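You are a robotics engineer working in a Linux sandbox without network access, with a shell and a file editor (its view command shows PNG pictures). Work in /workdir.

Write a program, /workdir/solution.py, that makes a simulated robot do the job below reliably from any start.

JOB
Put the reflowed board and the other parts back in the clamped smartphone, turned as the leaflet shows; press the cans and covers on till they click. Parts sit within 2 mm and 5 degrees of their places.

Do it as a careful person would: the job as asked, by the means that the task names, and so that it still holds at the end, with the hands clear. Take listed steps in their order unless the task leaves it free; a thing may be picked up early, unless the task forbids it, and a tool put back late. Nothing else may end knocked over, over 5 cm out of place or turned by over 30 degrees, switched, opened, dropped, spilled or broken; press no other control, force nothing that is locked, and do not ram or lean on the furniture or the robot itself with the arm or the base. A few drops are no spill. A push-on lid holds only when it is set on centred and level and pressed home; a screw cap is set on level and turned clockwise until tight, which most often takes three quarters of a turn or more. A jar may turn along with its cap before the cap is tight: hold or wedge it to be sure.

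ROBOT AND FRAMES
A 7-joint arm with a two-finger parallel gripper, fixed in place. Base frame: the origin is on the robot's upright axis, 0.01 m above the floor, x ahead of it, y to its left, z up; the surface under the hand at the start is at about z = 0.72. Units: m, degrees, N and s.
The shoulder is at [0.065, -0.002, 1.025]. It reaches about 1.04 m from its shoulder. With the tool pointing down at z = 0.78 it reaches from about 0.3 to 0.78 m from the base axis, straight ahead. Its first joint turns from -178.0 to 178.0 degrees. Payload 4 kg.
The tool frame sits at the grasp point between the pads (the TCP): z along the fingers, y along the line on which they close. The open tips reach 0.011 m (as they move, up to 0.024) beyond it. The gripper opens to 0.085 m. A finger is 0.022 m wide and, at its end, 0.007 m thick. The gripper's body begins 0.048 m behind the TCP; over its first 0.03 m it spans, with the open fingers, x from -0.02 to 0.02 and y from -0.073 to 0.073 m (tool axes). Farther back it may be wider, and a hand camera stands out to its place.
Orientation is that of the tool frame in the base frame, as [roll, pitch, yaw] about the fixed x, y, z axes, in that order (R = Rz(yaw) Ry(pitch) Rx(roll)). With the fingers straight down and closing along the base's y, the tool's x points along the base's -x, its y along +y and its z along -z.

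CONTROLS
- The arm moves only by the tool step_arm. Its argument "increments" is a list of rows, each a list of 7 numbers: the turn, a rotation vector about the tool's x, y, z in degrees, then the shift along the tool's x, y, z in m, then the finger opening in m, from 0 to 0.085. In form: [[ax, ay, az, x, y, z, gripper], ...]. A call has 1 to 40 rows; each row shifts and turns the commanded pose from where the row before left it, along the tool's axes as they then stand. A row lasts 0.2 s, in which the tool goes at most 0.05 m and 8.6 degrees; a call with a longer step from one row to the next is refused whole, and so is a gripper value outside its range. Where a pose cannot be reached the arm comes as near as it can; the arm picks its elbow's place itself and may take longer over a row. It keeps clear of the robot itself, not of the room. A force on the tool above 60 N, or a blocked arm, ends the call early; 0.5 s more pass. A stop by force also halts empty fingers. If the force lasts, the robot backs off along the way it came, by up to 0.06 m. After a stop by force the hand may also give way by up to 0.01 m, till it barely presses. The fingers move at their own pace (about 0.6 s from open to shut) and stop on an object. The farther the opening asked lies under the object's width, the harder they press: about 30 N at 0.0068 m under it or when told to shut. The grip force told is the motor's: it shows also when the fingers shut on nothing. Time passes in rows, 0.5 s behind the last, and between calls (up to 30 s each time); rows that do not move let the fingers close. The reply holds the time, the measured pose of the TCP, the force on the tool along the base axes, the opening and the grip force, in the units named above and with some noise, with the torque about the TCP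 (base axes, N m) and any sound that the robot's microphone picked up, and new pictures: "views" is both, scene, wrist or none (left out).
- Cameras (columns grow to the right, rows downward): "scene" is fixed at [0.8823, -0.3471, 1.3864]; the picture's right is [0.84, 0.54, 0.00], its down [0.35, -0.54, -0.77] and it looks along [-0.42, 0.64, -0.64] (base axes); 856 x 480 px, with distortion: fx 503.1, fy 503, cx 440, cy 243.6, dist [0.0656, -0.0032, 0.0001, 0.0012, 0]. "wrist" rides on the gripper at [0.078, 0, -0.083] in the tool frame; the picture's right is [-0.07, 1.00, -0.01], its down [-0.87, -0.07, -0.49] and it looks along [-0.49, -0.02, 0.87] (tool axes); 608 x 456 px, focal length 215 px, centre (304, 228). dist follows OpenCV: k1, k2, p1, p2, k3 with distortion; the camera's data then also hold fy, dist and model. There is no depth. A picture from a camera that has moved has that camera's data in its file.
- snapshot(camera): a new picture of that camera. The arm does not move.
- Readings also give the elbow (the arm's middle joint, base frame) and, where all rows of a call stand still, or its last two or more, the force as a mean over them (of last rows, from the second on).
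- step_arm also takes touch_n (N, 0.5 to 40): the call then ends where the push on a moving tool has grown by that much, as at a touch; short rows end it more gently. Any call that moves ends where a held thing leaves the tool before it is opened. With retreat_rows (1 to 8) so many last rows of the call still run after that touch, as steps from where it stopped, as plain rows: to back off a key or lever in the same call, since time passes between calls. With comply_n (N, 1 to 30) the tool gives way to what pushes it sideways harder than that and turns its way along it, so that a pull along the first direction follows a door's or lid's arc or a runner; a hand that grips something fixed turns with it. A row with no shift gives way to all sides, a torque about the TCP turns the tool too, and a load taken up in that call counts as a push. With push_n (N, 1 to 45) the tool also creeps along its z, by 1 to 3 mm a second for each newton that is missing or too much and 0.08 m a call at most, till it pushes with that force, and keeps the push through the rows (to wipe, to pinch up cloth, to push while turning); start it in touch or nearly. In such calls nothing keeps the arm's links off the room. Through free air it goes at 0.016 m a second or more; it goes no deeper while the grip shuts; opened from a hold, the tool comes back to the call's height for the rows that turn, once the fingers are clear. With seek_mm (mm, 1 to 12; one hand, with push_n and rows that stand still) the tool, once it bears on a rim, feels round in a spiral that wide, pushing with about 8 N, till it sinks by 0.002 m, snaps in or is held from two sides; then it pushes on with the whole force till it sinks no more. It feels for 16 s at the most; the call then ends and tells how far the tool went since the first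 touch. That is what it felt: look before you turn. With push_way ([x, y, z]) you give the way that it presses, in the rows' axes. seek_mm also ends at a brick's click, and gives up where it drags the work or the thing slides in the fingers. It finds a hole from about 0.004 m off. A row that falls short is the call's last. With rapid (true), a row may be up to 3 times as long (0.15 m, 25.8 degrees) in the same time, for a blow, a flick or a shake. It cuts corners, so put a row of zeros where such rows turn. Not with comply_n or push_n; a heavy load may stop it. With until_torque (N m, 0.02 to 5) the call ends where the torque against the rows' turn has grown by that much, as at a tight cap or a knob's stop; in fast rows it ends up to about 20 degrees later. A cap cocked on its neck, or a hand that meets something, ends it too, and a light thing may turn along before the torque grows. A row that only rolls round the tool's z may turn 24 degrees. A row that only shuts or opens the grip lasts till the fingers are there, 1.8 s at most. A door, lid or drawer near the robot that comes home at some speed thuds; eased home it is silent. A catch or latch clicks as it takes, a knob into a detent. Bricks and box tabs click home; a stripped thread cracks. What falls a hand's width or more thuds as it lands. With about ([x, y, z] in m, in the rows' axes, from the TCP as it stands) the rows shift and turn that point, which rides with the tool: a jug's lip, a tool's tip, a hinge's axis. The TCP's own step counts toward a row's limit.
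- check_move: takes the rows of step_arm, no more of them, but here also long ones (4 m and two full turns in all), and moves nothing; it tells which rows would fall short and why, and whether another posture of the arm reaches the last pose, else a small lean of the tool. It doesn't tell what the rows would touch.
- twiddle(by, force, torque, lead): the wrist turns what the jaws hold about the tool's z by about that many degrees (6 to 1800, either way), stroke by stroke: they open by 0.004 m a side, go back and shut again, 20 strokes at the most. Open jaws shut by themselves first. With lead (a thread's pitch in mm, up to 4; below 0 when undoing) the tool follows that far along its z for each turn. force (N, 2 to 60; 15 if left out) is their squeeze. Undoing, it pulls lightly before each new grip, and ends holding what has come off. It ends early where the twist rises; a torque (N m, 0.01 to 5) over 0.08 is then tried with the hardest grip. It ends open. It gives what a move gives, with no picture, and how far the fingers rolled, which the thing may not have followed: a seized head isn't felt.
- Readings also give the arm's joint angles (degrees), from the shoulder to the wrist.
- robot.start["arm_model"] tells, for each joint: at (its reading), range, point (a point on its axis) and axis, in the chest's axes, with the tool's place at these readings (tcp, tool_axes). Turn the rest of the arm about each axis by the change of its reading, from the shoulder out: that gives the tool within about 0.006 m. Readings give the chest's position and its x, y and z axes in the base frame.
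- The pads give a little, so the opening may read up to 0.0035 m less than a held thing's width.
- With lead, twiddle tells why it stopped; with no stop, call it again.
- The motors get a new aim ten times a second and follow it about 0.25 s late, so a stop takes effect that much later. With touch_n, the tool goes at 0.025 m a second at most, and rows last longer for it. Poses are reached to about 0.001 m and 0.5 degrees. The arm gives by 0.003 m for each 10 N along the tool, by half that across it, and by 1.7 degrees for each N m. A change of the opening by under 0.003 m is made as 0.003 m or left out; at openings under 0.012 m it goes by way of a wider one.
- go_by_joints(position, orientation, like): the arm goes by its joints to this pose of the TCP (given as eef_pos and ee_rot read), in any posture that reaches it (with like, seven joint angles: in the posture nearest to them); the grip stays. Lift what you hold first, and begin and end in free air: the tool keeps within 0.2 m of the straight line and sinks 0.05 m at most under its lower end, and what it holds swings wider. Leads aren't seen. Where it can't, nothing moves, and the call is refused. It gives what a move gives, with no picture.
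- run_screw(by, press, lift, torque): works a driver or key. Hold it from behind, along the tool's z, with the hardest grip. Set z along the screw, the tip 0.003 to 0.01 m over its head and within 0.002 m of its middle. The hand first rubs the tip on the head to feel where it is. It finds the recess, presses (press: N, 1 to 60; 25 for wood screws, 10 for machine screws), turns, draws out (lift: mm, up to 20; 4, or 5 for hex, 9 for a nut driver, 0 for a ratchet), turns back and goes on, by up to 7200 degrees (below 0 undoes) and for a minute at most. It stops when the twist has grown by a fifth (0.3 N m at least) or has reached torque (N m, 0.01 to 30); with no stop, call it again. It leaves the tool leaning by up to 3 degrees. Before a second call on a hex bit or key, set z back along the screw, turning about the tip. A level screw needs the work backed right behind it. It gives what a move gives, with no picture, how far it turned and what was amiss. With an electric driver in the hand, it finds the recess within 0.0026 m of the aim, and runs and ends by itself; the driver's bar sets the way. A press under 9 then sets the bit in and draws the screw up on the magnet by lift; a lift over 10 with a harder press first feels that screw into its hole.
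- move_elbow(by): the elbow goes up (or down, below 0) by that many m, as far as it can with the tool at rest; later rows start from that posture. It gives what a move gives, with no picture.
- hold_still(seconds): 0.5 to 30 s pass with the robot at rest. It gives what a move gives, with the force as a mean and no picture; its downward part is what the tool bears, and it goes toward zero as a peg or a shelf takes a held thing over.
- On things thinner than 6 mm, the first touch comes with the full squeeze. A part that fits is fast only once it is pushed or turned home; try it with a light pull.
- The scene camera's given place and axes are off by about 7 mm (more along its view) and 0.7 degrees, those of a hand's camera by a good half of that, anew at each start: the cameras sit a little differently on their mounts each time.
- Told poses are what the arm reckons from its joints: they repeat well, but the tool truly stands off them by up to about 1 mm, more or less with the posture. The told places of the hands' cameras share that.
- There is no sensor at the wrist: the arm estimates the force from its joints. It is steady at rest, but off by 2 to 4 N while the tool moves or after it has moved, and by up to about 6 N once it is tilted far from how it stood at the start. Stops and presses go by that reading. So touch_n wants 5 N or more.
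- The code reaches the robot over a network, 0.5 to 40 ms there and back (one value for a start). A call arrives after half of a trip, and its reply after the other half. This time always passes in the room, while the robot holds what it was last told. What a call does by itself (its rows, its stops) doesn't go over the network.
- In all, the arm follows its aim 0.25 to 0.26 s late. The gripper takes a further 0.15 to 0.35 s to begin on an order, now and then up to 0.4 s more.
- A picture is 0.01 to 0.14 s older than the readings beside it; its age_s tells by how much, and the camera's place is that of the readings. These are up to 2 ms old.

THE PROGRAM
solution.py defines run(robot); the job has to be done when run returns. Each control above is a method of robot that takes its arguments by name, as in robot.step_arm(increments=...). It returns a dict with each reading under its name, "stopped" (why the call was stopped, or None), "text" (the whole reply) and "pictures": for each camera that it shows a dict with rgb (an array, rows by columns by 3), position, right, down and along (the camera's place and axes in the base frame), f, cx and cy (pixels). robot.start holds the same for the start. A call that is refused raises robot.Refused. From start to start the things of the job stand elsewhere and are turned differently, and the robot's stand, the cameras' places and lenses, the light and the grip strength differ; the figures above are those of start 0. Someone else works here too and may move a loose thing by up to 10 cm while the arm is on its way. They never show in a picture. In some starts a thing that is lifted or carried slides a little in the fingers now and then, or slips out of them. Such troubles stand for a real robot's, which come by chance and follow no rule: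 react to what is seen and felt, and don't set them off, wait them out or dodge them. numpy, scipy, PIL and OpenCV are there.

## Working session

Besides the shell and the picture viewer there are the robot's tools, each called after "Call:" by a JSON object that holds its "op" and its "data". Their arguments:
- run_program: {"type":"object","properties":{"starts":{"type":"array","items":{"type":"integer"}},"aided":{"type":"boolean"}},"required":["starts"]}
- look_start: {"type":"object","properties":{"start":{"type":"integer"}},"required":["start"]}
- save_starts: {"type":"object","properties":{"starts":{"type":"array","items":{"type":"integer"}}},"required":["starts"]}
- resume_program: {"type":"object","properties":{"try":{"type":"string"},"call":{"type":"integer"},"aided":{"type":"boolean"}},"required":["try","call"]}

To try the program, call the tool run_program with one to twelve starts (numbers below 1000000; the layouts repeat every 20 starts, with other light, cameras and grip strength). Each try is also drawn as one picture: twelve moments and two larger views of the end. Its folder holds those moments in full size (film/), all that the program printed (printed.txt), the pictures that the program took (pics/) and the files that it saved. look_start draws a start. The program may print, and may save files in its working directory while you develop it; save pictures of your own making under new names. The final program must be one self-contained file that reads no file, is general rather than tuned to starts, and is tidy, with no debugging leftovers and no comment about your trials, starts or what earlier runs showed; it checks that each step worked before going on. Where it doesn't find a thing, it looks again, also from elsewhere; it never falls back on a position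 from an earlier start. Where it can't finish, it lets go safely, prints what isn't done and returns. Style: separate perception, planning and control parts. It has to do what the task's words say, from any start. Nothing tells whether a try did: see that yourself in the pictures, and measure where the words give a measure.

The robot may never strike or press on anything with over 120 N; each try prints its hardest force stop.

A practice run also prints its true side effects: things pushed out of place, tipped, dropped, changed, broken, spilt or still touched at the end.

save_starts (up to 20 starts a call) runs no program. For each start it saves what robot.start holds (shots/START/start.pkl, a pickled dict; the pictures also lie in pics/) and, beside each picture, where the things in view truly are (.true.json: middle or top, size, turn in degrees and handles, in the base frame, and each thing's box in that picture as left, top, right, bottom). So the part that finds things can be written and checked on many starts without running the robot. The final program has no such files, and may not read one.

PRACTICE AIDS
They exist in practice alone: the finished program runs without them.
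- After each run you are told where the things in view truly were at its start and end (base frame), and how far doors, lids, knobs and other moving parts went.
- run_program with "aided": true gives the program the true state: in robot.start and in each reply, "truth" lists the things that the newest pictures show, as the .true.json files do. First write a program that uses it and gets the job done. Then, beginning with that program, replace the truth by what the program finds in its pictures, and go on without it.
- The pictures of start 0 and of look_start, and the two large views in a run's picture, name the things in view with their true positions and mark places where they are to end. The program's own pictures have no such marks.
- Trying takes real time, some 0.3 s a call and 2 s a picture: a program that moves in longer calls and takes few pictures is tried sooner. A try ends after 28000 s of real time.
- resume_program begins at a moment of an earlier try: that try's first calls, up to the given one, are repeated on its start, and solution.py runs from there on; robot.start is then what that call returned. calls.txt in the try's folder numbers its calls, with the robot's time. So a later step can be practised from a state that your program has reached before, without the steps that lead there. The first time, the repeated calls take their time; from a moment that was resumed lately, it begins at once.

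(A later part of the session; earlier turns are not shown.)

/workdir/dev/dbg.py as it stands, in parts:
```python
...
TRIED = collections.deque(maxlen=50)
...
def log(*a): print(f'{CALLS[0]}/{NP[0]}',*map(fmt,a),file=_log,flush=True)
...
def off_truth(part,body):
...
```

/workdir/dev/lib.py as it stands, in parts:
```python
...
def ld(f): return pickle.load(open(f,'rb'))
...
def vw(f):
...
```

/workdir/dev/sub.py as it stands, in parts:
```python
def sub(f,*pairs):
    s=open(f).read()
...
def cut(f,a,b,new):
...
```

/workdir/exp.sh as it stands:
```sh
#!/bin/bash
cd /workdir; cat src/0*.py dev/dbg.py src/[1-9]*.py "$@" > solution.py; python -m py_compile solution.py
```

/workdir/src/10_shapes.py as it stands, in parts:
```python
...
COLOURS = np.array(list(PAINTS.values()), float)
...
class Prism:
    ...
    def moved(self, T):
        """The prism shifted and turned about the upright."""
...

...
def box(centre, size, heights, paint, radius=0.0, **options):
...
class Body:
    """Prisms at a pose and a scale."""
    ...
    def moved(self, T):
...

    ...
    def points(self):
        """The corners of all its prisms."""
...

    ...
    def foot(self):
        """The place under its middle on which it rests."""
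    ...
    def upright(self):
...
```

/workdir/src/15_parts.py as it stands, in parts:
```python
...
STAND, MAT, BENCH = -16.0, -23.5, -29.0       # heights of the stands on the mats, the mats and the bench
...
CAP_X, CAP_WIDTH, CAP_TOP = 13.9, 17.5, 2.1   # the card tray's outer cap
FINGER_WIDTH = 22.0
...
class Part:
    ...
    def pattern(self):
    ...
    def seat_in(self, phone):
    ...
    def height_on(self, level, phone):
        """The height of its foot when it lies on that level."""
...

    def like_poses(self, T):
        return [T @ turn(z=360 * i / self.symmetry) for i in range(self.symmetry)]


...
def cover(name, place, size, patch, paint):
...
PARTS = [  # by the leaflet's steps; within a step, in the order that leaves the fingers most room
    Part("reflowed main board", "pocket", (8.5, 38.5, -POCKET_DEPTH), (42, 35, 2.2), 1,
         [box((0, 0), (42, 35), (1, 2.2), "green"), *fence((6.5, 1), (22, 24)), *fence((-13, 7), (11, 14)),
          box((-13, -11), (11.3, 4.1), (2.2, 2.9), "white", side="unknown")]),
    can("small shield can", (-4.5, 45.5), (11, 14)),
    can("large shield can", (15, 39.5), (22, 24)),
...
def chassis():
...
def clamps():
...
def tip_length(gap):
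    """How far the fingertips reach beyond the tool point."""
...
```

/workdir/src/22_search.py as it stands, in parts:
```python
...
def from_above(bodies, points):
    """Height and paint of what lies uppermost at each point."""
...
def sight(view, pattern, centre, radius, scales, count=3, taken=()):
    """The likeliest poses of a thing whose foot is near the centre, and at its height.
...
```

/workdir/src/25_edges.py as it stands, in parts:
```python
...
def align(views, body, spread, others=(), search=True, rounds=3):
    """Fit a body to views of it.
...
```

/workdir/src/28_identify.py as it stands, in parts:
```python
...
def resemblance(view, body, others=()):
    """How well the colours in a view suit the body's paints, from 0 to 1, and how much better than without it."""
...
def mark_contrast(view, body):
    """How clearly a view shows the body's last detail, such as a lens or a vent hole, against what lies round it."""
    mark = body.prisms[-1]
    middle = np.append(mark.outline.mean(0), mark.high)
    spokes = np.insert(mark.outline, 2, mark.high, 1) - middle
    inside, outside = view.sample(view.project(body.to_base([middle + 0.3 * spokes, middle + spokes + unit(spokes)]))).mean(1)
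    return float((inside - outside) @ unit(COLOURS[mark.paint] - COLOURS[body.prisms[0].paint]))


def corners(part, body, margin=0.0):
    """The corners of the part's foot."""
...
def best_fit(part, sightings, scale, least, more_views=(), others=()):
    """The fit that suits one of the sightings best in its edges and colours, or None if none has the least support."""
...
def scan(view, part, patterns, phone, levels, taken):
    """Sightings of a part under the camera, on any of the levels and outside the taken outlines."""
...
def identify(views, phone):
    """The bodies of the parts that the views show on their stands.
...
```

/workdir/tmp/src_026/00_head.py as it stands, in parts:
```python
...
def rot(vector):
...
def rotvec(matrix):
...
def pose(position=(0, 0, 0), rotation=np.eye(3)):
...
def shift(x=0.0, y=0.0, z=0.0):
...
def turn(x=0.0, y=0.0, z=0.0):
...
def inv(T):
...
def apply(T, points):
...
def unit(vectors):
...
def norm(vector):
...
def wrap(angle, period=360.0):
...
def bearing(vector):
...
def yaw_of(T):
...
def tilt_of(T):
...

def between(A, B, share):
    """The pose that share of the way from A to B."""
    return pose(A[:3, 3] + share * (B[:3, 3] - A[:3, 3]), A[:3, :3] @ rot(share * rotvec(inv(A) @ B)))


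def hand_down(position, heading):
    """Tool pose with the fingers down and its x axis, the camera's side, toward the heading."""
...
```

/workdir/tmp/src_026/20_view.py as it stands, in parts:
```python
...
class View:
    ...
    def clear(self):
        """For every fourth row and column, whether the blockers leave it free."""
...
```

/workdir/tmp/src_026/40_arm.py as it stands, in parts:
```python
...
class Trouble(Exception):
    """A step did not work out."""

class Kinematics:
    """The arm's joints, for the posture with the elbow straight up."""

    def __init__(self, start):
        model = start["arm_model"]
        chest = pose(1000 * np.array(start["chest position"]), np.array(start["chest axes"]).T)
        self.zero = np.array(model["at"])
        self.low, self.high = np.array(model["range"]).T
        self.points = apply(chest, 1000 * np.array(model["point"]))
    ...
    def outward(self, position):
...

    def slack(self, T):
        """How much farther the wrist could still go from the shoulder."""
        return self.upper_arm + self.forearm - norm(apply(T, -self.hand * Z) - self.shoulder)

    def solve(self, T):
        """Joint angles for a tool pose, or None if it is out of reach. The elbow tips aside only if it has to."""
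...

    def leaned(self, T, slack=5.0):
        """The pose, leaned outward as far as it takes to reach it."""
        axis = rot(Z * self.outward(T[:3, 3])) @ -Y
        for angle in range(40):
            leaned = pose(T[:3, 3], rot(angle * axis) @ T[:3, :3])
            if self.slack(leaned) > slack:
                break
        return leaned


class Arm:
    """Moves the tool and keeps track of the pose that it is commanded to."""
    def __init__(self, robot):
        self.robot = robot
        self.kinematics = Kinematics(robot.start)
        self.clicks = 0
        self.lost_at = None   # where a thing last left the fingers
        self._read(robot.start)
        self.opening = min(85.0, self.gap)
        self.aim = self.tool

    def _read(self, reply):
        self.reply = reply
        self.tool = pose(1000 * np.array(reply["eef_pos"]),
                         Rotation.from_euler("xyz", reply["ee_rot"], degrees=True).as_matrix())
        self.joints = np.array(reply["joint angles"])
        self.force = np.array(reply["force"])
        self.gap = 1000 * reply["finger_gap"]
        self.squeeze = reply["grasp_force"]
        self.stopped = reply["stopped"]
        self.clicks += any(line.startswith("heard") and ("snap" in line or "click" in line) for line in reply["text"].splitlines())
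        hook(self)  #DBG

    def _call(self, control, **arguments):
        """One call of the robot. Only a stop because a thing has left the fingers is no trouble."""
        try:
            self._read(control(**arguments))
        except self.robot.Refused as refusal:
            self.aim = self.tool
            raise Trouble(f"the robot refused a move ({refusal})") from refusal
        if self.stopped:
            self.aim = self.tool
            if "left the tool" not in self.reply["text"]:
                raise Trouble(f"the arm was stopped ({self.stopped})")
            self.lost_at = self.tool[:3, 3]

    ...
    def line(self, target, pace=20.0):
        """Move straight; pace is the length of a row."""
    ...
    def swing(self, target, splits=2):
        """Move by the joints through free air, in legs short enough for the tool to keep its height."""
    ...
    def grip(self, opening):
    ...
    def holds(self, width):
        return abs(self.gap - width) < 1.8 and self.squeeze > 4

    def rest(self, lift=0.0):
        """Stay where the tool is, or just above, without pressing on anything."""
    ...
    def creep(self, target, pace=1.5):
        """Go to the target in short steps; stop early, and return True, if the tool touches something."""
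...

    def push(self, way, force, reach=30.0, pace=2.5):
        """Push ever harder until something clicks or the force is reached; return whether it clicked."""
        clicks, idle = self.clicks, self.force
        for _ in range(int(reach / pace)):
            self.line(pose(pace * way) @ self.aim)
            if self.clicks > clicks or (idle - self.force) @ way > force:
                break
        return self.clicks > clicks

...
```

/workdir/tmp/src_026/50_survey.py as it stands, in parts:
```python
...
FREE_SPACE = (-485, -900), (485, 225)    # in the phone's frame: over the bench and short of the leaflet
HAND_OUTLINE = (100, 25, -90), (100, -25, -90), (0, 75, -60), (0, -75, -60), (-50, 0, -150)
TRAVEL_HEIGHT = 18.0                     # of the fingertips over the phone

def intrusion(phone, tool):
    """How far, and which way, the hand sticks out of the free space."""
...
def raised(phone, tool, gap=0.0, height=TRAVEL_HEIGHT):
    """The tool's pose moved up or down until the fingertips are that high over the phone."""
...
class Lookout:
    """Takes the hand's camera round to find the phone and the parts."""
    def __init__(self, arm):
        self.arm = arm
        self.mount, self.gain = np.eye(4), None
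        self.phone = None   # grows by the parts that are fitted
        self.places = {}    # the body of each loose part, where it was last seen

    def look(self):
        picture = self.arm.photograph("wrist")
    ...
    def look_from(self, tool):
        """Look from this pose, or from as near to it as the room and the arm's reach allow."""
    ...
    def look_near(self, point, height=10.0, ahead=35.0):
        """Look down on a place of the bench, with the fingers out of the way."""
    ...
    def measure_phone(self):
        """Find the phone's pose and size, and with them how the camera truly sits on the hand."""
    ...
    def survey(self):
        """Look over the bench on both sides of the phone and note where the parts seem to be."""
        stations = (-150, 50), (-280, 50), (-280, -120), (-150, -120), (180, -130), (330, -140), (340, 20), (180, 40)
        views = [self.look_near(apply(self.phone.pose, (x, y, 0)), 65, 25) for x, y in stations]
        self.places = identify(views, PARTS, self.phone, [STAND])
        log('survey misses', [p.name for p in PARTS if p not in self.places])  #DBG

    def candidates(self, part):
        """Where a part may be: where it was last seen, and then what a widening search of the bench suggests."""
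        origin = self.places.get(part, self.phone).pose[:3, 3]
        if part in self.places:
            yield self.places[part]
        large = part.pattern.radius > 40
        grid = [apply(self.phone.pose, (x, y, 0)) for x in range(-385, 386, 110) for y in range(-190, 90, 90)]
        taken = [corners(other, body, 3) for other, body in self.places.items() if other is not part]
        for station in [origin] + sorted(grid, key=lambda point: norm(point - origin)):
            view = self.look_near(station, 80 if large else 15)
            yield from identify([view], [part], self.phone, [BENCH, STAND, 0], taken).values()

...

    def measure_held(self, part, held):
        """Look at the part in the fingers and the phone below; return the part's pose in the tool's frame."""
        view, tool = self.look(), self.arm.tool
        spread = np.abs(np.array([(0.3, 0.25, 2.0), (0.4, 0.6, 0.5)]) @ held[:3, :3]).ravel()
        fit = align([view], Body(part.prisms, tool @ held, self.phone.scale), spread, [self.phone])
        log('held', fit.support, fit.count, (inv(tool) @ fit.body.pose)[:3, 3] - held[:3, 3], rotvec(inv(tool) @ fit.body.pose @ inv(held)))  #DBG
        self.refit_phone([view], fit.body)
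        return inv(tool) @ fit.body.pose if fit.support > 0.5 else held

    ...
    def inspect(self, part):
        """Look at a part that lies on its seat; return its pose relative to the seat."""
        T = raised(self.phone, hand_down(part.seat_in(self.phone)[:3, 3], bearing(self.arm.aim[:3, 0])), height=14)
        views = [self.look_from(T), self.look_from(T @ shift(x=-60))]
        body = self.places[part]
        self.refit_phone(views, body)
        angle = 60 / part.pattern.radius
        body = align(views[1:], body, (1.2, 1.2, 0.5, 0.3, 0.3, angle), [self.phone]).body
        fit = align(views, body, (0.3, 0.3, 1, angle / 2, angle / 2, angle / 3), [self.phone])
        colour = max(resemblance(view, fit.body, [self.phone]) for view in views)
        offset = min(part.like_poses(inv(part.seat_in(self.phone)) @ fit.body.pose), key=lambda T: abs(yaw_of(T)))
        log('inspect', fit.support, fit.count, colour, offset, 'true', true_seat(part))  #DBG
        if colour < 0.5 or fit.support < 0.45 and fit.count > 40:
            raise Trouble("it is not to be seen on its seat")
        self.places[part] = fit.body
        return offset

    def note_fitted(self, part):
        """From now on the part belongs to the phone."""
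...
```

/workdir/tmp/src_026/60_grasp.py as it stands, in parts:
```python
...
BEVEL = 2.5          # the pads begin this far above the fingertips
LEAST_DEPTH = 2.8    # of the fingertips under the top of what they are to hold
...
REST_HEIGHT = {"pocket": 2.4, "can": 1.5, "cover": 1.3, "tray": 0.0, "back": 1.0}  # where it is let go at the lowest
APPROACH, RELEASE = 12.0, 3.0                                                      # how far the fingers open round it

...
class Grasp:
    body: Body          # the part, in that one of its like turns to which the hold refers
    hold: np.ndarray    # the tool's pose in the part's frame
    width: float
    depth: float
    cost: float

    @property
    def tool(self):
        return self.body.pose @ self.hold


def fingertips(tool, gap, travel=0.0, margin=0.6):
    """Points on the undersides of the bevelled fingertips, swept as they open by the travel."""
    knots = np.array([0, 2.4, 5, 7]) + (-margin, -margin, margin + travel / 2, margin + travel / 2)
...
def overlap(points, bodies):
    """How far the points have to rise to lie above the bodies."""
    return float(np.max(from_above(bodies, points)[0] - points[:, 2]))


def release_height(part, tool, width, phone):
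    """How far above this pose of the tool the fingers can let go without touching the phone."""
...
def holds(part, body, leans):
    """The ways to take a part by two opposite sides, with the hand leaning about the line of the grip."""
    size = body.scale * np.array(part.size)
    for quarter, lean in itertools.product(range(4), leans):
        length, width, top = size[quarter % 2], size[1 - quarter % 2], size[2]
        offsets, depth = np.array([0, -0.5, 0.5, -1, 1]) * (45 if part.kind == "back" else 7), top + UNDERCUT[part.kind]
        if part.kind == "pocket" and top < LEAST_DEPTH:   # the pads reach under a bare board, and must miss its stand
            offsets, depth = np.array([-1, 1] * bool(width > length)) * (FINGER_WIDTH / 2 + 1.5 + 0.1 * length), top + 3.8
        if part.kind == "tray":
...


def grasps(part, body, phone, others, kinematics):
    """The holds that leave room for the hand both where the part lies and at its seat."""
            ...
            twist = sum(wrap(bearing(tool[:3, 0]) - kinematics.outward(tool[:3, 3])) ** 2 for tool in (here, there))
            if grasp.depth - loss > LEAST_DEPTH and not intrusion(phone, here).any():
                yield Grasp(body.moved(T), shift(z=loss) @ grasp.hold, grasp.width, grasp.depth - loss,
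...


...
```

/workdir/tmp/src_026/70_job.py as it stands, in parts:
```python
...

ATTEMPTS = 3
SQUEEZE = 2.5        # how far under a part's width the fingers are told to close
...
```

```bash
cd /workdir && export OMP_NUM_THREADS=1 && cat > tmp/e.py <<'E'
exec(open('dev/sub.py').read())
sub('src/00_head.py',('def between(','''def levelled(T):
    """The nearest pose that has one of its axes exactly upright."""
    axis = np.argmax(abs(T[2, :3]))
    lean = np.cross(np.sign(T[2, axis]) * T[:3, axis], Z)
    return pose(T[:3, 3], rot(unit(lean) * np.degrees(np.arcsin(norm(lean)))) @ T[:3, :3])


def between('''))
sub('src/28_identify.py',('return float((inside - outside) @ unit(COLOURS[mark.paint] - COLOURS[body.prisms[0].paint]))','return norm(inside - outside)'),
('''** 0.3
''','''** 0.3
        if more_views and fit.body.upright:   # some parts look much the same from below
            quality *= 1.2 if mark_contrast(sighting.view, fit.body) > 12 else 0.8
'''))
sub('src/40_arm.py',('''        self.clicks += any(line.startswith("heard") and ("snap" in line or "click" in line) for line in reply["text"].splitlines())
''','''        heard = " ".join(line for line in reply["text"].splitlines() if line.startswith("heard"))
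        self.clicks += ("snap" in heard or "click" in heard) - ("pop" in heard)
'''),('self.clicks = 0\n','self.clicks = 0       # how many catches were heard to take, less those heard to come open\n'),
('reach=30.0, pace=2.5','reach=45.0, pace=2.5'),
('return abs(self.gap - width) < 1.8 and','return -1.8 < self.gap - width < 2.5 and'))
sub('src/15_parts.py',('''    def like_poses(''','''    def on_stand(self, body, phone):
        return tilt_of(body.pose) < 10 and abs(body.foot[2] - self.height_on(STAND, phone)) < 3

    def off_seat(self, body, phone):
        """The body's pose relative to the part's seat."""
        return min(self.like_poses(inv(self.seat_in(phone)) @ body.pose), key=lambda T: abs(yaw_of(T)))

    def like_poses('''))
sub('src/50_survey.py',('TRAVEL_HEIGHT = 18.0 ','TRAVEL_HEIGHT = 15.0 '),
('''where it was last seen
''','''where it was last seen
        self.stands = {}    # the stand of each part that the fingers have been at
'''),('identify(views, PARTS, self.phone, [STAND])','identify(views, self.phone)'))
cut('src/50_survey.py','    def candidates','    def measure_held','''    def obstacles(self, part):
        """Everything that is known to stand on the bench, but for the part. The phone and its clamps come first."""
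        body = self.places.get(part)
        stands = [stand for stand in self.stands.values() if not (body and body.foot[2] > stand.points[:, 2].max() - 5
                                                                  and norm(body.foot - stand.foot) < 15)]
        return [self.phone, replace(self.phone, prisms=clamps()), *stands,
                *(place for other, place in self.places.items() if other is not part)]

    def recognise(self, part, guess):
        """Look closely at a guessed place; return the part's body if it is there."""
        view = self.look_near(guess.foot, max(8, part.pattern.radius - 45), min(70, 90 - 0.7 * part.pattern.radius))
        fit = best_fit(part, sight(view, part.pattern, guess.foot, 15, [guess.scale], 2), guess.scale, 0.6)
        log('recognise', part.name, fit and fit.info, fit and off_truth(part, fit.body))  #DBG
        return fit and fit.body

    def search(self, part, station, patterns):
        """Look at a place from two sides; return the part's body if it lies on anything near there."""
        height = max(10, 1.5 * (part.pattern.radius - 25))
        views = [self.look_near(station, height, ahead) for ahead in (15, 70)]
        taken = [corners(other, body, 3) for other, body in self.places.items() if other is not part]
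        sightings = scan(views[1], part, patterns, self.phone, (BENCH, MAT, STAND, 1), taken)
        for sighting in sightings:
            sighting.score /= 1 + (norm((sighting.pose[:3, 3] - station)[:2]) / (80 + height)) ** 2
        TRIED.clear()  #DBG
        fit = best_fit(part, sightings, self.phone.scale, 0.62, views[:1], self.obstacles(part)[:2])
        log('search', fit and fit.info, fit and off_truth(part, fit.body))  #DBG
        return fit and fit.body

    def find(self, part, undisturbed):
        """Look for a part where it was last known to be, and then ever farther from there."""
        origin = self.places.get(part, self.phone).foot
        body = undisturbed and part in self.places and self.recognise(part, self.places[part])
        grid = [apply(self.phone.pose, (x, y, 0)) for x in range(-385, 386, 110) for y in (-160, -50, 60)]
        stations = [origin] + sorted(grid, key=lambda point: norm(point - origin))
        while stations and not body:
            station = stations.pop(0)
            patterns = part.patterns if part in self.stands and norm(station - origin) < 130 else [part.pattern]
            body = self.search(part, station, patterns)
            if body and norm((body.foot - station)[:2]) > 25:
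                body = self.search(part, body.foot, patterns)
        if not body:
            raise Hopeless("it is nowhere to be seen")
        self.places[part] = body
        return body

    def measure(self, part, body, tool):
        """A loose part's pose from two looks, the second of them from this pose of the tool."""
        views = [self.look_from(tool @ shift(x=-60)), self.look_from(tool)]
        tilt, yaw = 2.5 if part.kind == "back" else 0.3, 30 / part.pattern.radius
        body = align(views[:1], body, (0.8, 0.8, 1, tilt, tilt, yaw)).body
        fit = align(views, body, (0.4, 0.4, 2, tilt, tilt, yaw / 2))
        log('measure', fit.support, fit.count, off_truth(part, fit.body), 'level', (fit.body.pose[2, 3] - self.phone.pose[2, 3]) / body.scale + part.hollow)  #DBG
        error = fit.body.pose[2, 3] - part.height_on(STAND, self.phone)
        if abs(error) < 2.5 and part.kind != "back":   # a stand is level, and its height is better known than seen
            T = levelled(shift(z=-0.8 * error) @ fit.body.pose)
            fit = align(views[:1], body.moved(T), (0.5, 0.5, 0, 0, 0, yaw / 2), search=False)
            stand = box((0, 0), np.add(part.size[:2], 2), (MAT - STAND, part.hollow), "unknown")
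            self.stands.setdefault(part, Body([stand], fit.body.pose, body.scale))
        if fit.support < 0.55:
            raise Trouble("it is no longer where it was")
        self.places[part] = fit.body
        return fit.body

''')
sub('src/40_arm.py',('class Kinematics:','''class Hopeless(Trouble):
    """A step did not work out, and another try would do no better."""


class Kinematics:'''))
cut('src/50_survey.py','        colour = max(resemblance','        log(\'inspect\'','''        colour = max(resemblance(view, fit.body, [self.phone])[0] for view in views)
        offset = part.off_seat(fit.body, self.phone)
''')
sub('src/50_survey.py',('bearing(self.arm.aim[:3, 0])), height=14)','bearing(self.arm.aim[:3, 0])))'),
("(0.4, 0.6, 0.5)]) @ held[:3, :3]).ravel()","(0.4, 0.6, 2.0 if part.kind == \"tray\" else 0.5)]) @ held[:3, :3]).ravel()"))

cut('src/60_grasp.py','def grasps',None,'''def grasps(part, body, phone, obstacles, kinematics):
    """The upright holds that leave room for the hand both where the part lies and at its seat."""
    if tilt_of(body.pose) > (20 if part.kind == "back" else 8):
        return
    body = body if part.kind == "back" else body.moved(levelled(body.pose))
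    far = min(kinematics.slack(raised(phone, hand_down(b.foot, 0))) - margin for b, margin in ((body, 30), (phone, 70))) < 0
    ground = -np.inf if part.on_stand(body, phone) else 0.0
    for grasp in holds(part, body, range(-15, 16, 3) if far else [0]):
        there = part.seat_in(phone) @ grasp.hold
        drop = release_height(part, there, grasp.width, phone)
        for T in part.like_poses(body.pose):
            here = T @ grasp.hold
            tips = fingertips(here, grasp.width, grasp.opening - grasp.width)
            loss = max(0.0, overlap(tips, obstacles) + 0.5, ground - apply(inv(T), tips)[:, 2].min() + 0.3)
            twists = np.array([kinematics.twist(here), kinematics.twist(there)]) / 300
            if grasp.depth - loss > LEAST_DEPTH + 0.5 and not intrusion(phone, here).any():
                yield Grasp(body.moved(T), shift(z=loss) @ grasp.hold, grasp.width, grasp.depth - loss,
                            grasp.cost + drop + 3 * loss + twists @ twists + np.ptp(twists) ** 2, there)


def underside(tool, gap):
    """Points on that side of the hand which comes lowest when it slants with the camera up."""
    back, share, side = map(np.ravel, np.meshgrid(np.linspace(0, 130, 53), np.linspace(0, 1, 10), (-1, 1)))
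    inner, outer = np.where(back < 70, gap / 2 - APPROACH / 2, 0), np.interp(back, (0, 33, 70), (gap / 2 + 7, gap / 2 + 13, 73))
    return apply(tool, np.column_stack([-np.interp(back, (32, 33, 99, 100), (FINGER_WIDTH / 2, 20, 20, 40)),
                                        side * (inner + share * (outer - inner)), tip_length(gap) - back]))


def slanting(point, heading, slant, gap):
    """The tool's pose with the fingers slanting down toward the heading and their lower corners at the point."""
    return hand_down(point, heading) @ turn(y=slant) @ shift(x=FINGER_WIDTH / 2, z=-tip_length(gap))


def laid_down(grasp, slant, stand, phone, kinematics):
    """The tool's pose that sets a pinched part on a stand, rolled as far toward upright as the fingers allow."""
    def bring(heading, slant):
        T = slanting(stand.foot, heading, slant, grasp.width)
        return T, grasp.body.moved(T @ inv(grasp.hold))

    while slant > -37 and not grasp.body.upright:
        T, body = bring(0, slant - 1)
        if fingertips(T, grasp.width)[:, 2].min() < body.points[:, 2].min() - 2 and slant < 0 or tilt_of(body.pose) < 10:
            break
        slant -= 1
    choices = []
    for heading in range(0, 360, 5):
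        T, body = bring(heading, slant)
        topple = rot(Z * heading) @ X * 0.35 * np.ptp(body.points[:, 2]) * (not body.upright)
        T = pose(np.append((stand.foot - topple - body.foot)[:2], stand.points[:, 2].max() - body.points[:, 2].min())) @ T
        skew = abs(wrap(yaw_of(body.pose) - yaw_of(stand.pose), 180)) * grasp.body.upright
        if kinematics.slack(raised(phone, T, height=SLANT_HEIGHT)) > 5 and not intrusion(phone, T).any():
            choices.append((skew + 0.1 * abs(kinematics.twist(T)), heading, T))
    return next((T for *_, T in sorted(choices) if kinematics.reaches(T, raised(phone, T, height=SLANT_HEIGHT))), None)


def pinches(part, body, stand, phone, obstacles, kinematics):
    """The ways to bring a fallen part to a stand. The corners of slanting pads reach lower than upright ones."""
    sides = levelled(body.pose)[:3, :3]
    yaw, thin = bearing(sides[:, np.argmin(abs(sides[2]).round())]), part.size[2] <= 3
    block = Body([box((0, 0), part.size[:2], (0, part.size[2]), "unknown")], body.pose, body.scale).points
    for heading, slant in itertools.product(yaw + np.arange(0, 360, 90), (68, 55, 40, 25)):
        length, width, _ = np.ptp(block @ rot(Z * heading), axis=0)
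        ahead = BEVEL - (length / 2 - 2) * (thin and not body.upright)
        T = slanting(body.foot + rot(Z * heading) @ X * ahead, heading, slant, width)
        grasp = Grasp(body, inv(body.pose) @ T, width, block[:, 2].max() - body.foot[2], 0.0)
        loss = max(0.0, overlap(underside(T, grasp.opening), obstacles))
        bite = grasp.depth - loss - BEVEL * np.cos(np.radians(slant))
        if bite > 0.1 and width < 72 and not intrusion(phone, T).any():
            grasp.hold, grasp.depth = inv(body.pose) @ shift(z=loss) @ T, grasp.depth - loss
            grasp.goal = laid_down(grasp, slant, stand, phone, kinematics)
            if grasp.goal is not None:
                end = grasp.goal @ inv(grasp.hold)
                skew = abs(wrap(yaw_of(end) - yaw_of(stand.pose), 180)) * (thin and body.upright)
                grasp.cost = ((tilt_of(end) + skew) / 10 - 3 * min(bite, 0.8) + slant / 50 + loss / 2
                              + (kinematics.twist(T) / 150) ** 2)
                yield grasp


def choose(choices, phone, kinematics, failed, height=TRAVEL_HEIGHT):
    """The best of the grasps that the arm reaches, if possible away from the tool's poses that have failed."""
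    def cost(grasp):
        return grasp.cost + 5 * sum(norm(T[:3, 3] - grasp.tool[:3, 3]) < 15 and abs(T[:3, 1] @ grasp.tool[:3, 1]) > 0.8
                                    for T in failed)

    for grasp in sorted(choices, key=cost):
        if kinematics.reaches(grasp.tool, *(raised(phone, T, height=height) for T in (grasp.tool, grasp.goal))):
            return grasp
    return None


def pressing_pose(body, phone, kinematics, heading):
    """The tool's pose with its shut fingers on a body, clear of the phone and turned little from a heading."""
    choices, middle = [], np.append(body.foot[:2], body.points[:, 2].max())
    for quarter, x, y in itertools.product(range(4), (0, -7, 7), (0, -3.5, 3.5)):
        T = hand_down(middle, yaw_of(phone.pose) + 90 * quarter) @ shift(x, y)
        lift = raised(phone, T) @ inv(T)
        T = inv(lift) @ kinematics.leaned(lift @ T, 8) @ shift(z=-tip_length(0))
        sink = overlap(fingertips(T, 0, margin=0), [body])
        if np.isfinite(sink) and not intrusion(phone, T).any():
            T = shift(z=sink) @ T
            crowding = max(overlap(fingertips(T, 0), [phone]), -1.0)
            choices.append((crowding + 0.05 * np.hypot(x, y) + abs(wrap(bearing(T[:3, 0]) - heading)) / 1500, len(choices), T))
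    for *_, T in sorted(choices):
        if kinematics.reaches(raised(phone, T)):
            return T
    raise Hopeless("the arm does not reach it")


''')
sub('src/60_grasp.py',('''    cost: float

''','''    cost: float
    goal: np.ndarray = None   # about where the tool is to let go

    @property
    def opening(self):
        """The gap with which the fingers go down round the part."""
        return max(min(self.width + APPROACH, 70), self.width + APPROACH / 2)

'''),
('''    return float(np.max(from_above(bodies, points)[0] - points[:, 2]))''','''    near = [body for body in bodies if norm((body.pose[:3, 3] - points.mean(0))[:2]) < 80 + np.ptp(points, axis=0).max()]
    return float(np.max(from_above(near, points)[0] - points[:, 2])) if near else -np.inf'''),
('APPROACH, RELEASE','SLANT_HEIGHT = 60.0  # over the phone, where the hand changes its slant\nAPPROACH, RELEASE'))
sub('src/40_arm.py',('''    def slack(self''','''    def twist(self, T):
        """How far the camera's side of the hand is turned from outward."""
        return wrap(bearing(T[:3, 1]) + 90 - self.outward(T[:3, 3]))

    def slack(self'''),('''    def leaned(''','''    def reaches(self, *poses):
        return all(self.slack(T) > 5 and self.solve(T) is not None for T in poses)

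    def leaned('''))
sub('src/50_survey.py',("(-50, 0, -150)\n","(-50, 0, -150), (0, 0, -360)\n"))
cut('src/70_job.py','ATTEMPTS = 3',None,'''ATTEMPTS = 8
SQUEEZE = 2.5        # how far under a part's width the fingers are told to close
SNAP_FORCE = 50.0    # more than any catch takes
TRAY_FORCE = 15.0


def is_seated(part, offset):
    """Whether a part's pose relative to its seat is well within the limits of the job."""
    return (norm(offset[:2, 3]) < 1.2 and offset[2, 3] < 3 and tilt_of(offset) < 5
            and (abs(yaw_of(offset)) < 3.5 or part.symmetry > 4))


def hides(cover, part):
    """Whether a can or cover lies over the part's seat."""
    apart = abs(np.subtract(cover.seat, part.seat)) - np.add(cover.size, part.size) / 2
    return cover.kind in ("can", "cover", "back") and apart[:2].max() < -2


class Job:
    def __init__(self, robot):
        self.arm = Arm(robot)
        self.lookout = Lookout(self.arm)
        self.failed = []     # poses of the tool at which a grasp did not work
        self.origin = None   # the tool's pose where it took the part that it holds

    @property
    def phone(self):
        return self.lookout.phone

    def rise(self, height=TRAVEL_HEIGHT):
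        T = raised(self.phone, self.arm.aim, self.arm.opening, height)
        if T[2, 3] > self.arm.aim[2, 3]:
            self.arm.line(T, pace=10)

    def close_on(self, grasp, probe):
        """Go down round a part, farther than planned by the probe unless the fingers touch, and grip and lift it.

        Return the part's pose in the tool's frame.
        """
        arm, T = self.arm, grasp.tool
        growth = (tip_length(grasp.opening) - tip_length(grasp.width)) * T[2, 2]
        arm.grip(grasp.opening)
        arm.line(shift(z=max(grasp.depth + 1, raised(self.phone, T, grasp.opening, STAND + 3)[2, 3] - T[2, 3])) @ T, pace=10)
        if arm.creep(shift(z=-(probe and probe + growth)) @ T, pace=2.5):
            arm.rest(growth)
            log('touched', arm.tool[2, 3] - T[2, 3], arm.force)  #DBG
        self.failed.append(T)
        if grasp.depth - (arm.tool[2, 3] - T[2, 3]) < -LEAST_DEPTH * T[2, 2] - probe / 2:
            raise Trouble("something is in the way of the fingers")
        held = inv(arm.tool) @ grasp.body.pose
        held[1, 3] = inv(grasp.hold)[1, 3]   # the fingers centre it
        arm.grip(grasp.width - SQUEEZE)
        log('gripped', inv(T) @ arm.tool, arm.gap - grasp.width, arm.squeeze)  #DBG
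        if not arm.holds(grasp.width):
            raise Trouble("the fingers did not get hold of it")
        self.failed.pop()
        self.origin, arm.lost_at = arm.aim, None
        arm.line(shift(z=6) @ arm.aim, pace=3)
        return held

    def take(self, part, grasp):
        """Pick a part up from above; return its pose in the tool's frame."""
        log('grasp', grasp.hold[:3, 3], round(bearing(grasp.hold[:3, 0])), 'lean', 180 - tilt_of(grasp.hold), 'depth', grasp.depth, 'cost', grasp.cost)  #DBG
        grasp.body = self.lookout.measure(part, grasp.body, raised(self.phone, grasp.tool, 85, TRAVEL_HEIGHT + 3))
        self.arm.swing(raised(self.phone, grasp.tool, grasp.opening, 10))
        held = self.close_on(grasp, 0 if part.on_stand(grasp.body, self.phone) else 2.5)
        self.rise(TRAVEL_HEIGHT + np.ptp(corners(part, grasp.body)[:, 2]))
        return held

    def check_hold(self, part, grasp):
        if not self.arm.holds(grasp.width):
            spot = apply(self.arm.tool if self.arm.lost_at is None else self.arm.lost_at, inv(grasp.hold)[:3, 3])
            self.lookout.places[part], self.origin = grasp.body.moved(pose(spot)), None
            raise Trouble("it slipped out of the fingers")

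    def carry(self, part, grasp, held, target):
        """Bring the held part over a pose; return its pose in the tool's frame as it is seen there."""
        self.check_hold(part, grasp)
        fault(self, part, grasp, target)  #DBG
        self.arm.swing(raised(self.phone, target @ grasp.hold, grasp.width))
        self.check_hold(part, grasp)
        return self.lookout.measure_held(part, held)

    def let_go(self, release=RELEASE):
        """Open just enough to release, and wider once the fingers are clear."""
        arm, width = self.arm, self.arm.gap
        arm.grip(width + release)
        log('opened', self.arm.gap - width, self.arm.squeeze, self.arm.force)  #DBG
        if arm.gap < width + 1.5:
            arm.grip(width + 2 * release)
        self.origin = None
        arm.line(pose(arm.tool[:3, 3] + 6 * Z, arm.aim[:3, :3]), pace=3)
        self.withdraw()

    def withdraw(self):
        """Bring the hand up, upright and open."""
        arm = self.arm
        if tilt_of(arm.aim) < 160:
            self.rise(SLANT_HEIGHT)
            arm.swing(arm.kinematics.leaned(hand_down(arm.tool[:3, 3], bearing(arm.aim[:3, 1]) + 90)))
        self.rise()
        arm.grip(85)

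    def put_down(self, T, release=RELEASE):
        """Let the held part go at this pose of the tool, or where it touches something before."""
        arm = self.arm
        arm.swing(shift(z=arm.aim[2, 3] - T[2, 3]) @ T)
        if arm.aim[2, 3] > T[2, 3] + 15:
            arm.line(shift(z=10) @ T, pace=10)
        if arm.creep(T, pace=2.5):
            log('touched', arm.tool[2, 3] - T[2, 3], arm.force)  #DBG
            arm.rest()
        log('release', inv(self.phone.pose)[:3, :3] @ (arm.tool - T)[:3, 3], arm.squeeze)  #DBG
        self.let_go(release)

    def set_on_seat(self, part, grasp, held):
        """Lower the part as far as the fingers can go, and let it settle on its seat."""
        held = self.carry(part, grasp, held, part.seat_in(self.phone))
        seat = part.seat_in(self.phone)
        T = seat @ grasp.hold
        T = pose(seat[:3, 3] - (T @ held)[:3, 3]) @ T
        T = misplace(self, part, T)  #DBG
        self.put_down(shift(z=release_height(part, T, grasp.width, self.phone)) @ T)
        self.lookout.places[part] = grasp.body.moved(seat)

    def rescue(self, part, body):
        """Bring a part that lies flat or upset to a stand: a thin one to its own, so that it overhangs."""
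        arm, stands = self.arm, self.lookout.stands
        stand = stands.get(part) if body.upright and part.size[2] <= 3 else next(iter(stands.values()), None)
        choices = pinches(part, body, stand, self.phone, self.lookout.obstacles(part), arm.kinematics) if stand else []
        grasp = choose(choices, self.phone, arm.kinematics, self.failed, SLANT_HEIGHT)
        if grasp is None:
            return False
        log('pinch', 180 - tilt_of(grasp.tool), arm.kinematics.twist(grasp.tool), 'to', 180 - tilt_of(grasp.goal), arm.kinematics.twist(grasp.goal), 'tilt', tilt_of(body.pose), tilt_of(grasp.goal @ inv(grasp.hold)), 'depth', grasp.depth)  #DBG
        self.rise(SLANT_HEIGHT)
        arm.swing(raised(self.phone, grasp.tool, height=SLANT_HEIGHT))
        held = self.close_on(grasp, 3.0)
        self.rise(SLANT_HEIGHT)
        arm.swing(raised(self.phone, grasp.goal, height=SLANT_HEIGHT))
        self.check_hold(part, grasp)
        end = grasp.goal @ inv(grasp.hold)
        self.put_down(pose((end - grasp.goal @ held)[:3, 3]) @ grasp.goal, 2 * RELEASE)
        self.lookout.places[part] = body.moved(end)
        return True

    def touch(self, body):
        """Lay the shut fingers lightly on a body; return how much higher than expected they find it."""
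        arm = self.arm
        T = pressing_pose(body, self.phone, arm.kinematics, bearing(arm.aim[:3, 0]))
        arm.swing(raised(self.phone, T))
        arm.grip(0)
        arm.line(shift(z=4.5) @ T, pace=5)
        arm.creep(shift(z=-6) @ T)
        return arm.tool[2, 3] - T[2, 3]

    def drag(self, part, goal, stir=0.0):
        """Slide a part under the fingertips to a pose, and there round a circle as wide as the stir."""
        arm, body = self.arm, self.lookout.places[part]
        height = self.touch(body)
        start = pose(arm.tool[:3, 3] - 1.5 * Z, arm.aim[:3, :3])
        turned = pose(np.append(goal[:2, 3], 0), rot(Z * (yaw_of(goal) - yaw_of(body.pose))))
        end = turned @ shift(*-body.foot[:2]) @ start
        log('drag', height, inv(start) @ end)  #DBG
        arm.line(end, pace=3)
        for angle in range(0, 361, 60) if stir else ():
            arm.line(pose(rot(Z * angle) @ X * stir) @ end)
        self.lookout.places[part] = body.moved(goal)
        self.withdraw()

    def bring_out(self, part, body):
        """Slide a part that the fingers cannot get round toward the robot, or where it has more room."""
        obstacles = [other for other in self.lookout.obstacles(part) if other.points[:, 2].max() > body.foot[2]]
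        inward = self.arm.kinematics.outward(body.foot) + 180

        def crowding(angle):
            way = rot(Z * (inward + angle)) @ X
            return abs(angle) / 90 + sum(max(0.0, overlap(corners(part, body, 1) + step * way, obstacles)) for step in range(5, 45, 5))

        if not body.upright and len(body.prisms) == 0:
            raise Hopeless("the fingers cannot get at it")
        self.drag(part, pose(25 * rot(Z * (inward + min(range(-180, 180, 30), key=crowding))) @ X) @ body.pose)

    def settle(self, part):
        """See and feel whether a part lies on its seat, and nudge it until it does."""
        for _ in range(4):
            offset = self.lookout.inspect(part)
            seat = self.lookout.places[part].moved(self.lookout.places[part].pose @ inv(offset))
            if is_seated(part, offset):
                if part.kind != "pocket":
                    return
                height = self.touch(seat)
                log('felt', height)  #DBG
                self.withdraw()
                if abs(height) < 1.2:
                    return
            self.drag(part, seat.pose, stir=1.5 * (part.kind == "pocket"))
        raise Trouble("it does not settle on its seat")

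    def press(self, part):
        """Press a can or cover on until it clicks."""
        clicks = self.arm.clicks
        height = self.touch(self.lookout.places[part].moved(part.seat_in(self.phone)))
        self.arm.push(-Z, SNAP_FORCE)
        log('press', self.arm.clicks > clicks, height, self.arm.force)  #DBG
        self.withdraw()
        if self.arm.clicks <= clicks:
            raise Trouble("it did not click on")

    def slide_in(self, part, grasp, held):
        """Feed the tray into its slot as far as the fingers allow, and push it home with their side."""
        arm, scale = self.arm, self.phone.scale
        mouth = scale * part.size[0]
        held = self.carry(part, grasp, held, part.seat_in(self.phone) @ shift(x=mouth + 3))
        seat = part.seat_in(self.phone)
        home = levelled(seat @ inv(held))
        home = pose(apply(seat, -X * mouth / 2) - apply(home @ held, -X * mouth / 2)) @ home

        def out(x, y=0.0, z=0.0):
            return pose(seat[:3, :3] @ (x, y, z)) @ home

        for y, z in ((0, 0.7), (0, -0.3), (0, 1.7), (1, 0.7), (-1, 0.7), (0, -1.3), (0, 2.7)):
            arm.line(out(mouth + 3, y, z), pace=5)
            blocked = arm.creep(out(mouth - 6, y, z))
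            log('feed', y, z, blocked, inv(seat) @ arm.tool @ held, arm.force @ seat[:3, :3])  #DBG
            self.check_hold(part, grasp)
            if not blocked:
                break
        else:
            arm.line(out(mouth + 3), pace=5)
            raise Trouble("it does not go into its slot")
        blocked = arm.creep(out(6, y, z), pace=3)
        log('fed', blocked, inv(seat) @ arm.tool @ held, arm.force @ seat[:3, :3])  #DBG
        arm.grip(grasp.width + 2 * RELEASE)
        self.origin, self.lookout.places[part] = None, grasp.body.moved(seat)
        arm.line(pose(9 * seat[:3, 0]) @ arm.aim, pace=5)
        arm.grip(0)
        arm.push(-seat[:3, 0], TRAY_FORCE)
        proud = (inv(seat) @ arm.tool)[0, 3] - FINGER_WIDTH / 2 - scale * (CAP_X + 0.9)
        log('pushed', proud, arm.force @ seat[:3, :3])  #DBG
        arm.line(pose(arm.tool[:3, 3] + 6 * seat[:3, 0], arm.aim[:3, :3]), pace=5)
        self.withdraw()
        if not -1.9 < proud < 0.7:
            raise Trouble("it is not flush in its slot")

    def attempt(self, part, first):
        """Take a part one step from wherever it lies toward being fitted; return whether it now is."""
        arm, lookout = self.arm, self.lookout
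        log('=====', part.name, time.process_time())  #DBG
        body = lookout.find(part, first)
        offset = part.off_seat(body, self.phone)
        if norm(offset[:3, 3]) > 5 or norm(rotvec(offset)) > 20 or part.kind == "tray":
            choices = grasps(part, body, self.phone, lookout.obstacles(part), arm.kinematics)
            grasp = choose(choices, self.phone, arm.kinematics, self.failed)
            if grasp is None:
                if part.kind == "back" or not self.rescue(part, body):
                    self.bring_out(part, body)
                return False
            held = self.take(part, grasp)
            if part.kind == "tray":
                self.slide_in(part, grasp, held)
                return True
            self.set_on_seat(part, grasp, held)
        self.settle(part)
        if part.kind != "pocket":
            self.press(part)
            lookout.inspect(part)  #DBG
        return True

    def recover(self):
        """Put back what is still in the fingers, and get the hand clear."""
        if self.origin is not None and self.arm.squeeze > 4:
            self.rise(TRAVEL_HEIGHT if tilt_of(self.origin) > 160 else SLANT_HEIGHT)
            self.put_down(self.origin)
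        elif self.arm.opening < 85:
            self.let_go()

    def install(self, part):
        """Fit a part; return None, or why that did not work."""
        reason = "the fingers cannot get at it"
        for count in range(ATTEMPTS):
            try:
                if self.attempt(part, count == 0):
                    return self.lookout.note_fitted(part)
            except Trouble as trouble:
                reason = str(trouble)
                log('TROUBLE', trouble)  #DBG
                self.recover()
                if isinstance(trouble, Hopeless):
                    break
        return reason

    def run(self):
        undone = dict.fromkeys(PARTS, "the work ended early")
        try:
            self.lookout.measure_phone()
            self.lookout.survey()
            for index, part in enumerate(PARTS):
                missing = [other.name for other in PARTS[:index] if undone[other] and hides(part, other)]
                undone[part] = f"the {missing[0]} is missing under it" if missing else self.install(part)
        except Trouble as trouble:
            print(f"Stopped, because {trouble}.")
        for part, reason in undone.items():
            if reason:
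                print(f"Not done: the {part.name} is not fitted, because {reason}.")
        self.arm.line(shift(z=60) @ self.arm.aim)


def run(robot):
    Job(robot).run()
''')
sub('src/70_job.py',('''        if not body.upright and len(body.prisms) == 0:
            raise Hopeless("the fingers cannot get at it")
''',''))
sub('src/40_arm.py',('self.lost_at = self.tool[:3, 3]','self.lost_at = self.tool'),('# where a thing last left the fingers',"# the tool's pose when a thing last left the fingers"))
open('dev/dbg.py','a').write('''def fault(job, part, grasp, target): pass
def misplace(job, part, T): return T


''')
E
python tmp/e.py; cat tmp/g1.py; cat tmp/id2.py
```

```text
exec(open('/workdir/dev/lib.py').read())
run='022_start33'; views=[vw(f) for f in sorted(glob.glob(f'runs/{run}/[0-9]*.pkl'))[8:16]]; PT,S=views[0].o['phone']
K=Kinematics(ld('shots/13/start.pkl')); L=Lookout(None); L.phone=Body(chassis(),PT,S); L.places=identify(views,PARTS,L.phone,[STAND])
for p in PARTS:
    t0=time.time(); g=choose_grasp(p,L.places[p],L.phone,[b for o,b in L.places.items() if o is not p],K,[])
    if g: print(p.name,g.hold[:3,3],round(bearing(g.hold[:3,0])),'lean',round(180-tilt_of(g.hold)),round(g.depth,1),'drop',round(release_height(p,p.seat_in(L.phone)@g.hold,g.width,L.phone),1),round(time.time()-t0,1))
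    else: print(p.name,'none')
    L.places[p]=L.places[p].moved(p.seat_in(L.phone)); L.note_fitted(p)
exec(open('/workdir/dev/lib.py').read())
for run in sys.argv[1:]:
    views=[vw(f) for f in sorted(glob.glob(f'runs/{run}/[0-9]*.pkl'))[8:16]]; PT,S=views[0].o['phone']; TR={t['name']:t for v in views for t in v.o.get('truth',[])}
    t0=time.time(); F=identify(views,PARTS,Body(chassis(),PT,S),[STAND],{}); out=[]
    for p in PARTS:
        if p not in F: out.append(p.name+' MISSING'); continue
        b=F[p]; ok=p.name in TR and norm(b.pose[:2,3]-1000*np.array(TR[p.name]['centre'][:2]))<2.5 and abs(wrap(yaw_of(b.pose)-TR[p.name]['yaw'],360/p.symmetry))<8
        if not ok or b.info[1]<.85 or b.info[3]<.55: out.append(f"{p.name[:8]} {np.array(b.info)}"+('' if ok else ' WRONG' if p.name in TR else f' ?{b.pose[:2,3].round()}'))
    print(run,round(time.time()-t0),'; '.join(out).replace('  ',' '))
```

```bash
cd /workdir && export OMP_NUM_THREADS=1 && cat > tmp/e.py <<'E'
exec(open('dev/sub.py').read())
cut('src/50_survey.py','    def obstacles','    def recognise','''    def on_stand(self, part):
        """Whether the part lies on its own stand, which it overhangs."""
        body = self.places[part]
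        return (tilt_of(body.pose) < 10 and abs(body.foot[2] - part.height_on(STAND, self.phone)) < 3
                and norm(body.foot - self.stands.get(part, body).foot) < 10)

    def obstacles(self, part):
        """What is known to stand round a part; the phone and its clamps come first."""
        return [self.phone, replace(self.phone, prisms=clamps()),
                *(stand for other, stand in self.stands.items() if other is not part or not self.on_stand(part)),
                *(body for other, body in self.places.items() if other is not part)]

''')
cut('src/15_parts.py','    def on_stand','    def off_seat','''    @property
    def thin(self):
        """Whether it is too low for upright fingers to take it off a flat surface."""
        return self.size[2] <= 3

''')
sub('src/50_survey.py',('''        self.places[part] = fit.body
        return offset''','''        self.places[part] = body.moved(part.seat_in(self.phone) @ offset)
        return offset'''))
sub('src/60_grasp.py',('def grasps(part, body, phone,','def grasps(part, body, on_stand, phone,'),
('else 8):\n','else 8) or part.thin and not on_stand:\n'),('-np.inf if part.on_stand(body, phone) else','-np.inf if on_stand else'),
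('overlap(tips, obstacles) + 0.5, ground - apply(inv(T), tips)[:, 2].min() + 0.3)','overlap(tips, obstacles) + 0.2, ground - apply(inv(T), tips)[:, 2].min())'),
('LEAST_DEPTH + 0.5 and','LEAST_DEPTH and'),
('yaw, thin = bearing(sides[:, np.argmin(abs(sides[2]).round())]), part.size[2] <= 3','yaw = bearing(sides[:, np.argmin(abs(sides[2]).round())])'),('(thin and','(part.thin and'),
('part.kind == "pocket" and top < LEAST_DEPTH','part.kind == "pocket" and part.thin'))
sub('src/70_job.py',('part.on_stand(grasp.body, self.phone)','self.lookout.on_stand(part)'),('grasps(part, body, self.phone','grasps(part, body, lookout.on_stand(part), self.phone'),('part.size[2] <= 3','part.thin'))
E
python tmp/e.py; cat > tmp/g1.py <<'E'
exec(open('/workdir/dev/lib.py').read())
run=sys.argv[1]; views=[vw(f) for f in sorted(glob.glob(f'runs/{run}/[0-9]*.pkl'))[8:16]]; PT,S=views[0].o['phone']
K=Kinematics(ld(f"shots/{int(run.split('start')[1])%20}/start.pkl")); L=Lookout(None); L.phone=Body(chassis(),PT,S); L.places=identify(views,L.phone)
rng=np.random.default_rng(1)
for p in PARTS:
    t0=time.time(); b=L.places[p]; g=choose(grasps(p,b,L.on_stand(p),L.phone,L.obstacles(p),K),L.phone,K,[])
    print(p.name[:9],*((g.hold[:2,3].round(),round(bearing(g.hold[:3,0])),'lean',round(180-tilt_of(g.hold)),round(g.depth,1),'drop',round(release_height(p,p.seat_in(L.phone)@g.hold,g.width,L.phone),1)) if g else ['none']),end=' | ')
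    L.stands[p]=Body([box((0,0),np.add(p.size[:2],2),(MAT-STAND,p.hollow),'unknown')],b.pose,S)
    sb=b.moved(p.seat_in(L.phone)); T=pressing_pose(sb,L.phone,K,0); print((inv(sb.pose)@T)[:2,3].round(),round(overlap(fingertips(T,0),[L.phone]),1),end=' | ')
    for pat in p.patterns if p.kind!='back' else []:
        c=b.foot+.4*(PT[:3,3]-b.foot); c[2]=p.height_on(MAT,L.phone); L.places[p]=f=b.moved(pose(c,rot(Z*rng.uniform(0,360)))@pat.lie)
        g=choose(pinches(p,f,L.stands[p if p.thin and f.upright else PARTS[0]],L.phone,L.obstacles(p),K),L.phone,K,[],60)
        print(g and f'{180-tilt_of(g.tool):.0f}>{180-tilt_of(g.goal):.0f} t{tilt_of(f.pose):.0f}>{tilt_of(g.goal@inv(g.hold)):.0f}',end='; ')
    print(round(time.time()-t0,1))
    L.places[p]=sb; L.note_fitted(p)
E
python tmp/g1.py 022_start33
```

```text
reflowed  [ 0. 16.] 90 lean 0 6.0 drop 6.2 | [0. 0.] -3.1 | 55>55 t0>0; 0.6
small shi [-4.  0.] 0 lean 0 7.8 drop 6.4 | [0. 0.] -0.8 | 55>55 t0>0; 55>36 t180>89; 0.6
large shi [0. 0.] 0 lean 0 7.8 drop 6.4 | [0. 0.] -1.9 | None; None; 0.6
wide came [0. 0.] 0 lean 0 5.8 drop 3.7 | [0. 0.] -3.6 | 25>25 t0>0; 55>10 t180>115; 40>4 t90>46; 2.8
macro cam [-0. -7.] 90 lean 0 5.4 drop 3.7 | [0. 0.] -2.9 | None; None; None; 0.8
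main came [0. 7.] 90 lean 0 6.4 drop 3.7 | [0. 0.] -3.9 | 25>25 t0>0; 68>15 t180>97; 55>5 t90>30; 2.6
selfie ca [0. 4.] 90 lean 0 4.4 drop 3.7 | [0. 0.] -2.2 | 25>25 t0>0; 55>6 t180>119; 25>4 t90>61; 2.6
earpiece [0. 4.] 90 lean 0 4.8 drop 4.4 | [0. 0.] -1.8 | 25>25 t0>0; 55>15 t180>110; 25>11 t90>90; 1.5
port boar [ -0. -14.] -90 lean 0 5.0 drop 6.2 | [0. 0.] -1.8 | 68>68 t0>0; 68>37 t180>75; 1.2
audio jac [0. 0.] 0 lean 0 5.2 drop 3.4 | [0. 0.] -2.3 | 25>25 t0>0; 68>7 t180>105; 25>4 t90>61; 2.3
coin moto [0. 0.] 90 lean 0 4.7 drop 3.4 | [0. 0.] -1.7 | 25>25 t0>0; 55>10 t180>115; 25>4 t90>61; 2.6
loudspeak [0. 0.] 0 lean 0 5.4 drop 3.4 | [0. 0.] -2.5 | 25>25 t0>0; 68>19 t180>93; 1.7
phone bat [0. 0.] 90 lean 0 5.6 drop 3.4 | [0. 0.] -4.3 | 25>25 t0>0; 0.6
lower cov [0. 0.] 0 lean 0 7.1 drop 7.1 | [0. 0.] -1.2 | 25>25 t0>0; 40>37 t180>103; 1.7
board cov [0. 0.] 0 lean 0 7.1 drop 7.2 | [0. 0.] -0.8 | 25>25 t0>0; 1.0
card tray [21. -0.] 180 lean 0 7.3 drop 12.9 | [7. 0.] 5.1 | None; 68>37 t180>75; 1.1
back cove [ -0. -47.] 90 lean 6 5.4 drop 1.0 | [0. 0.] -2.4 | 0.8
```

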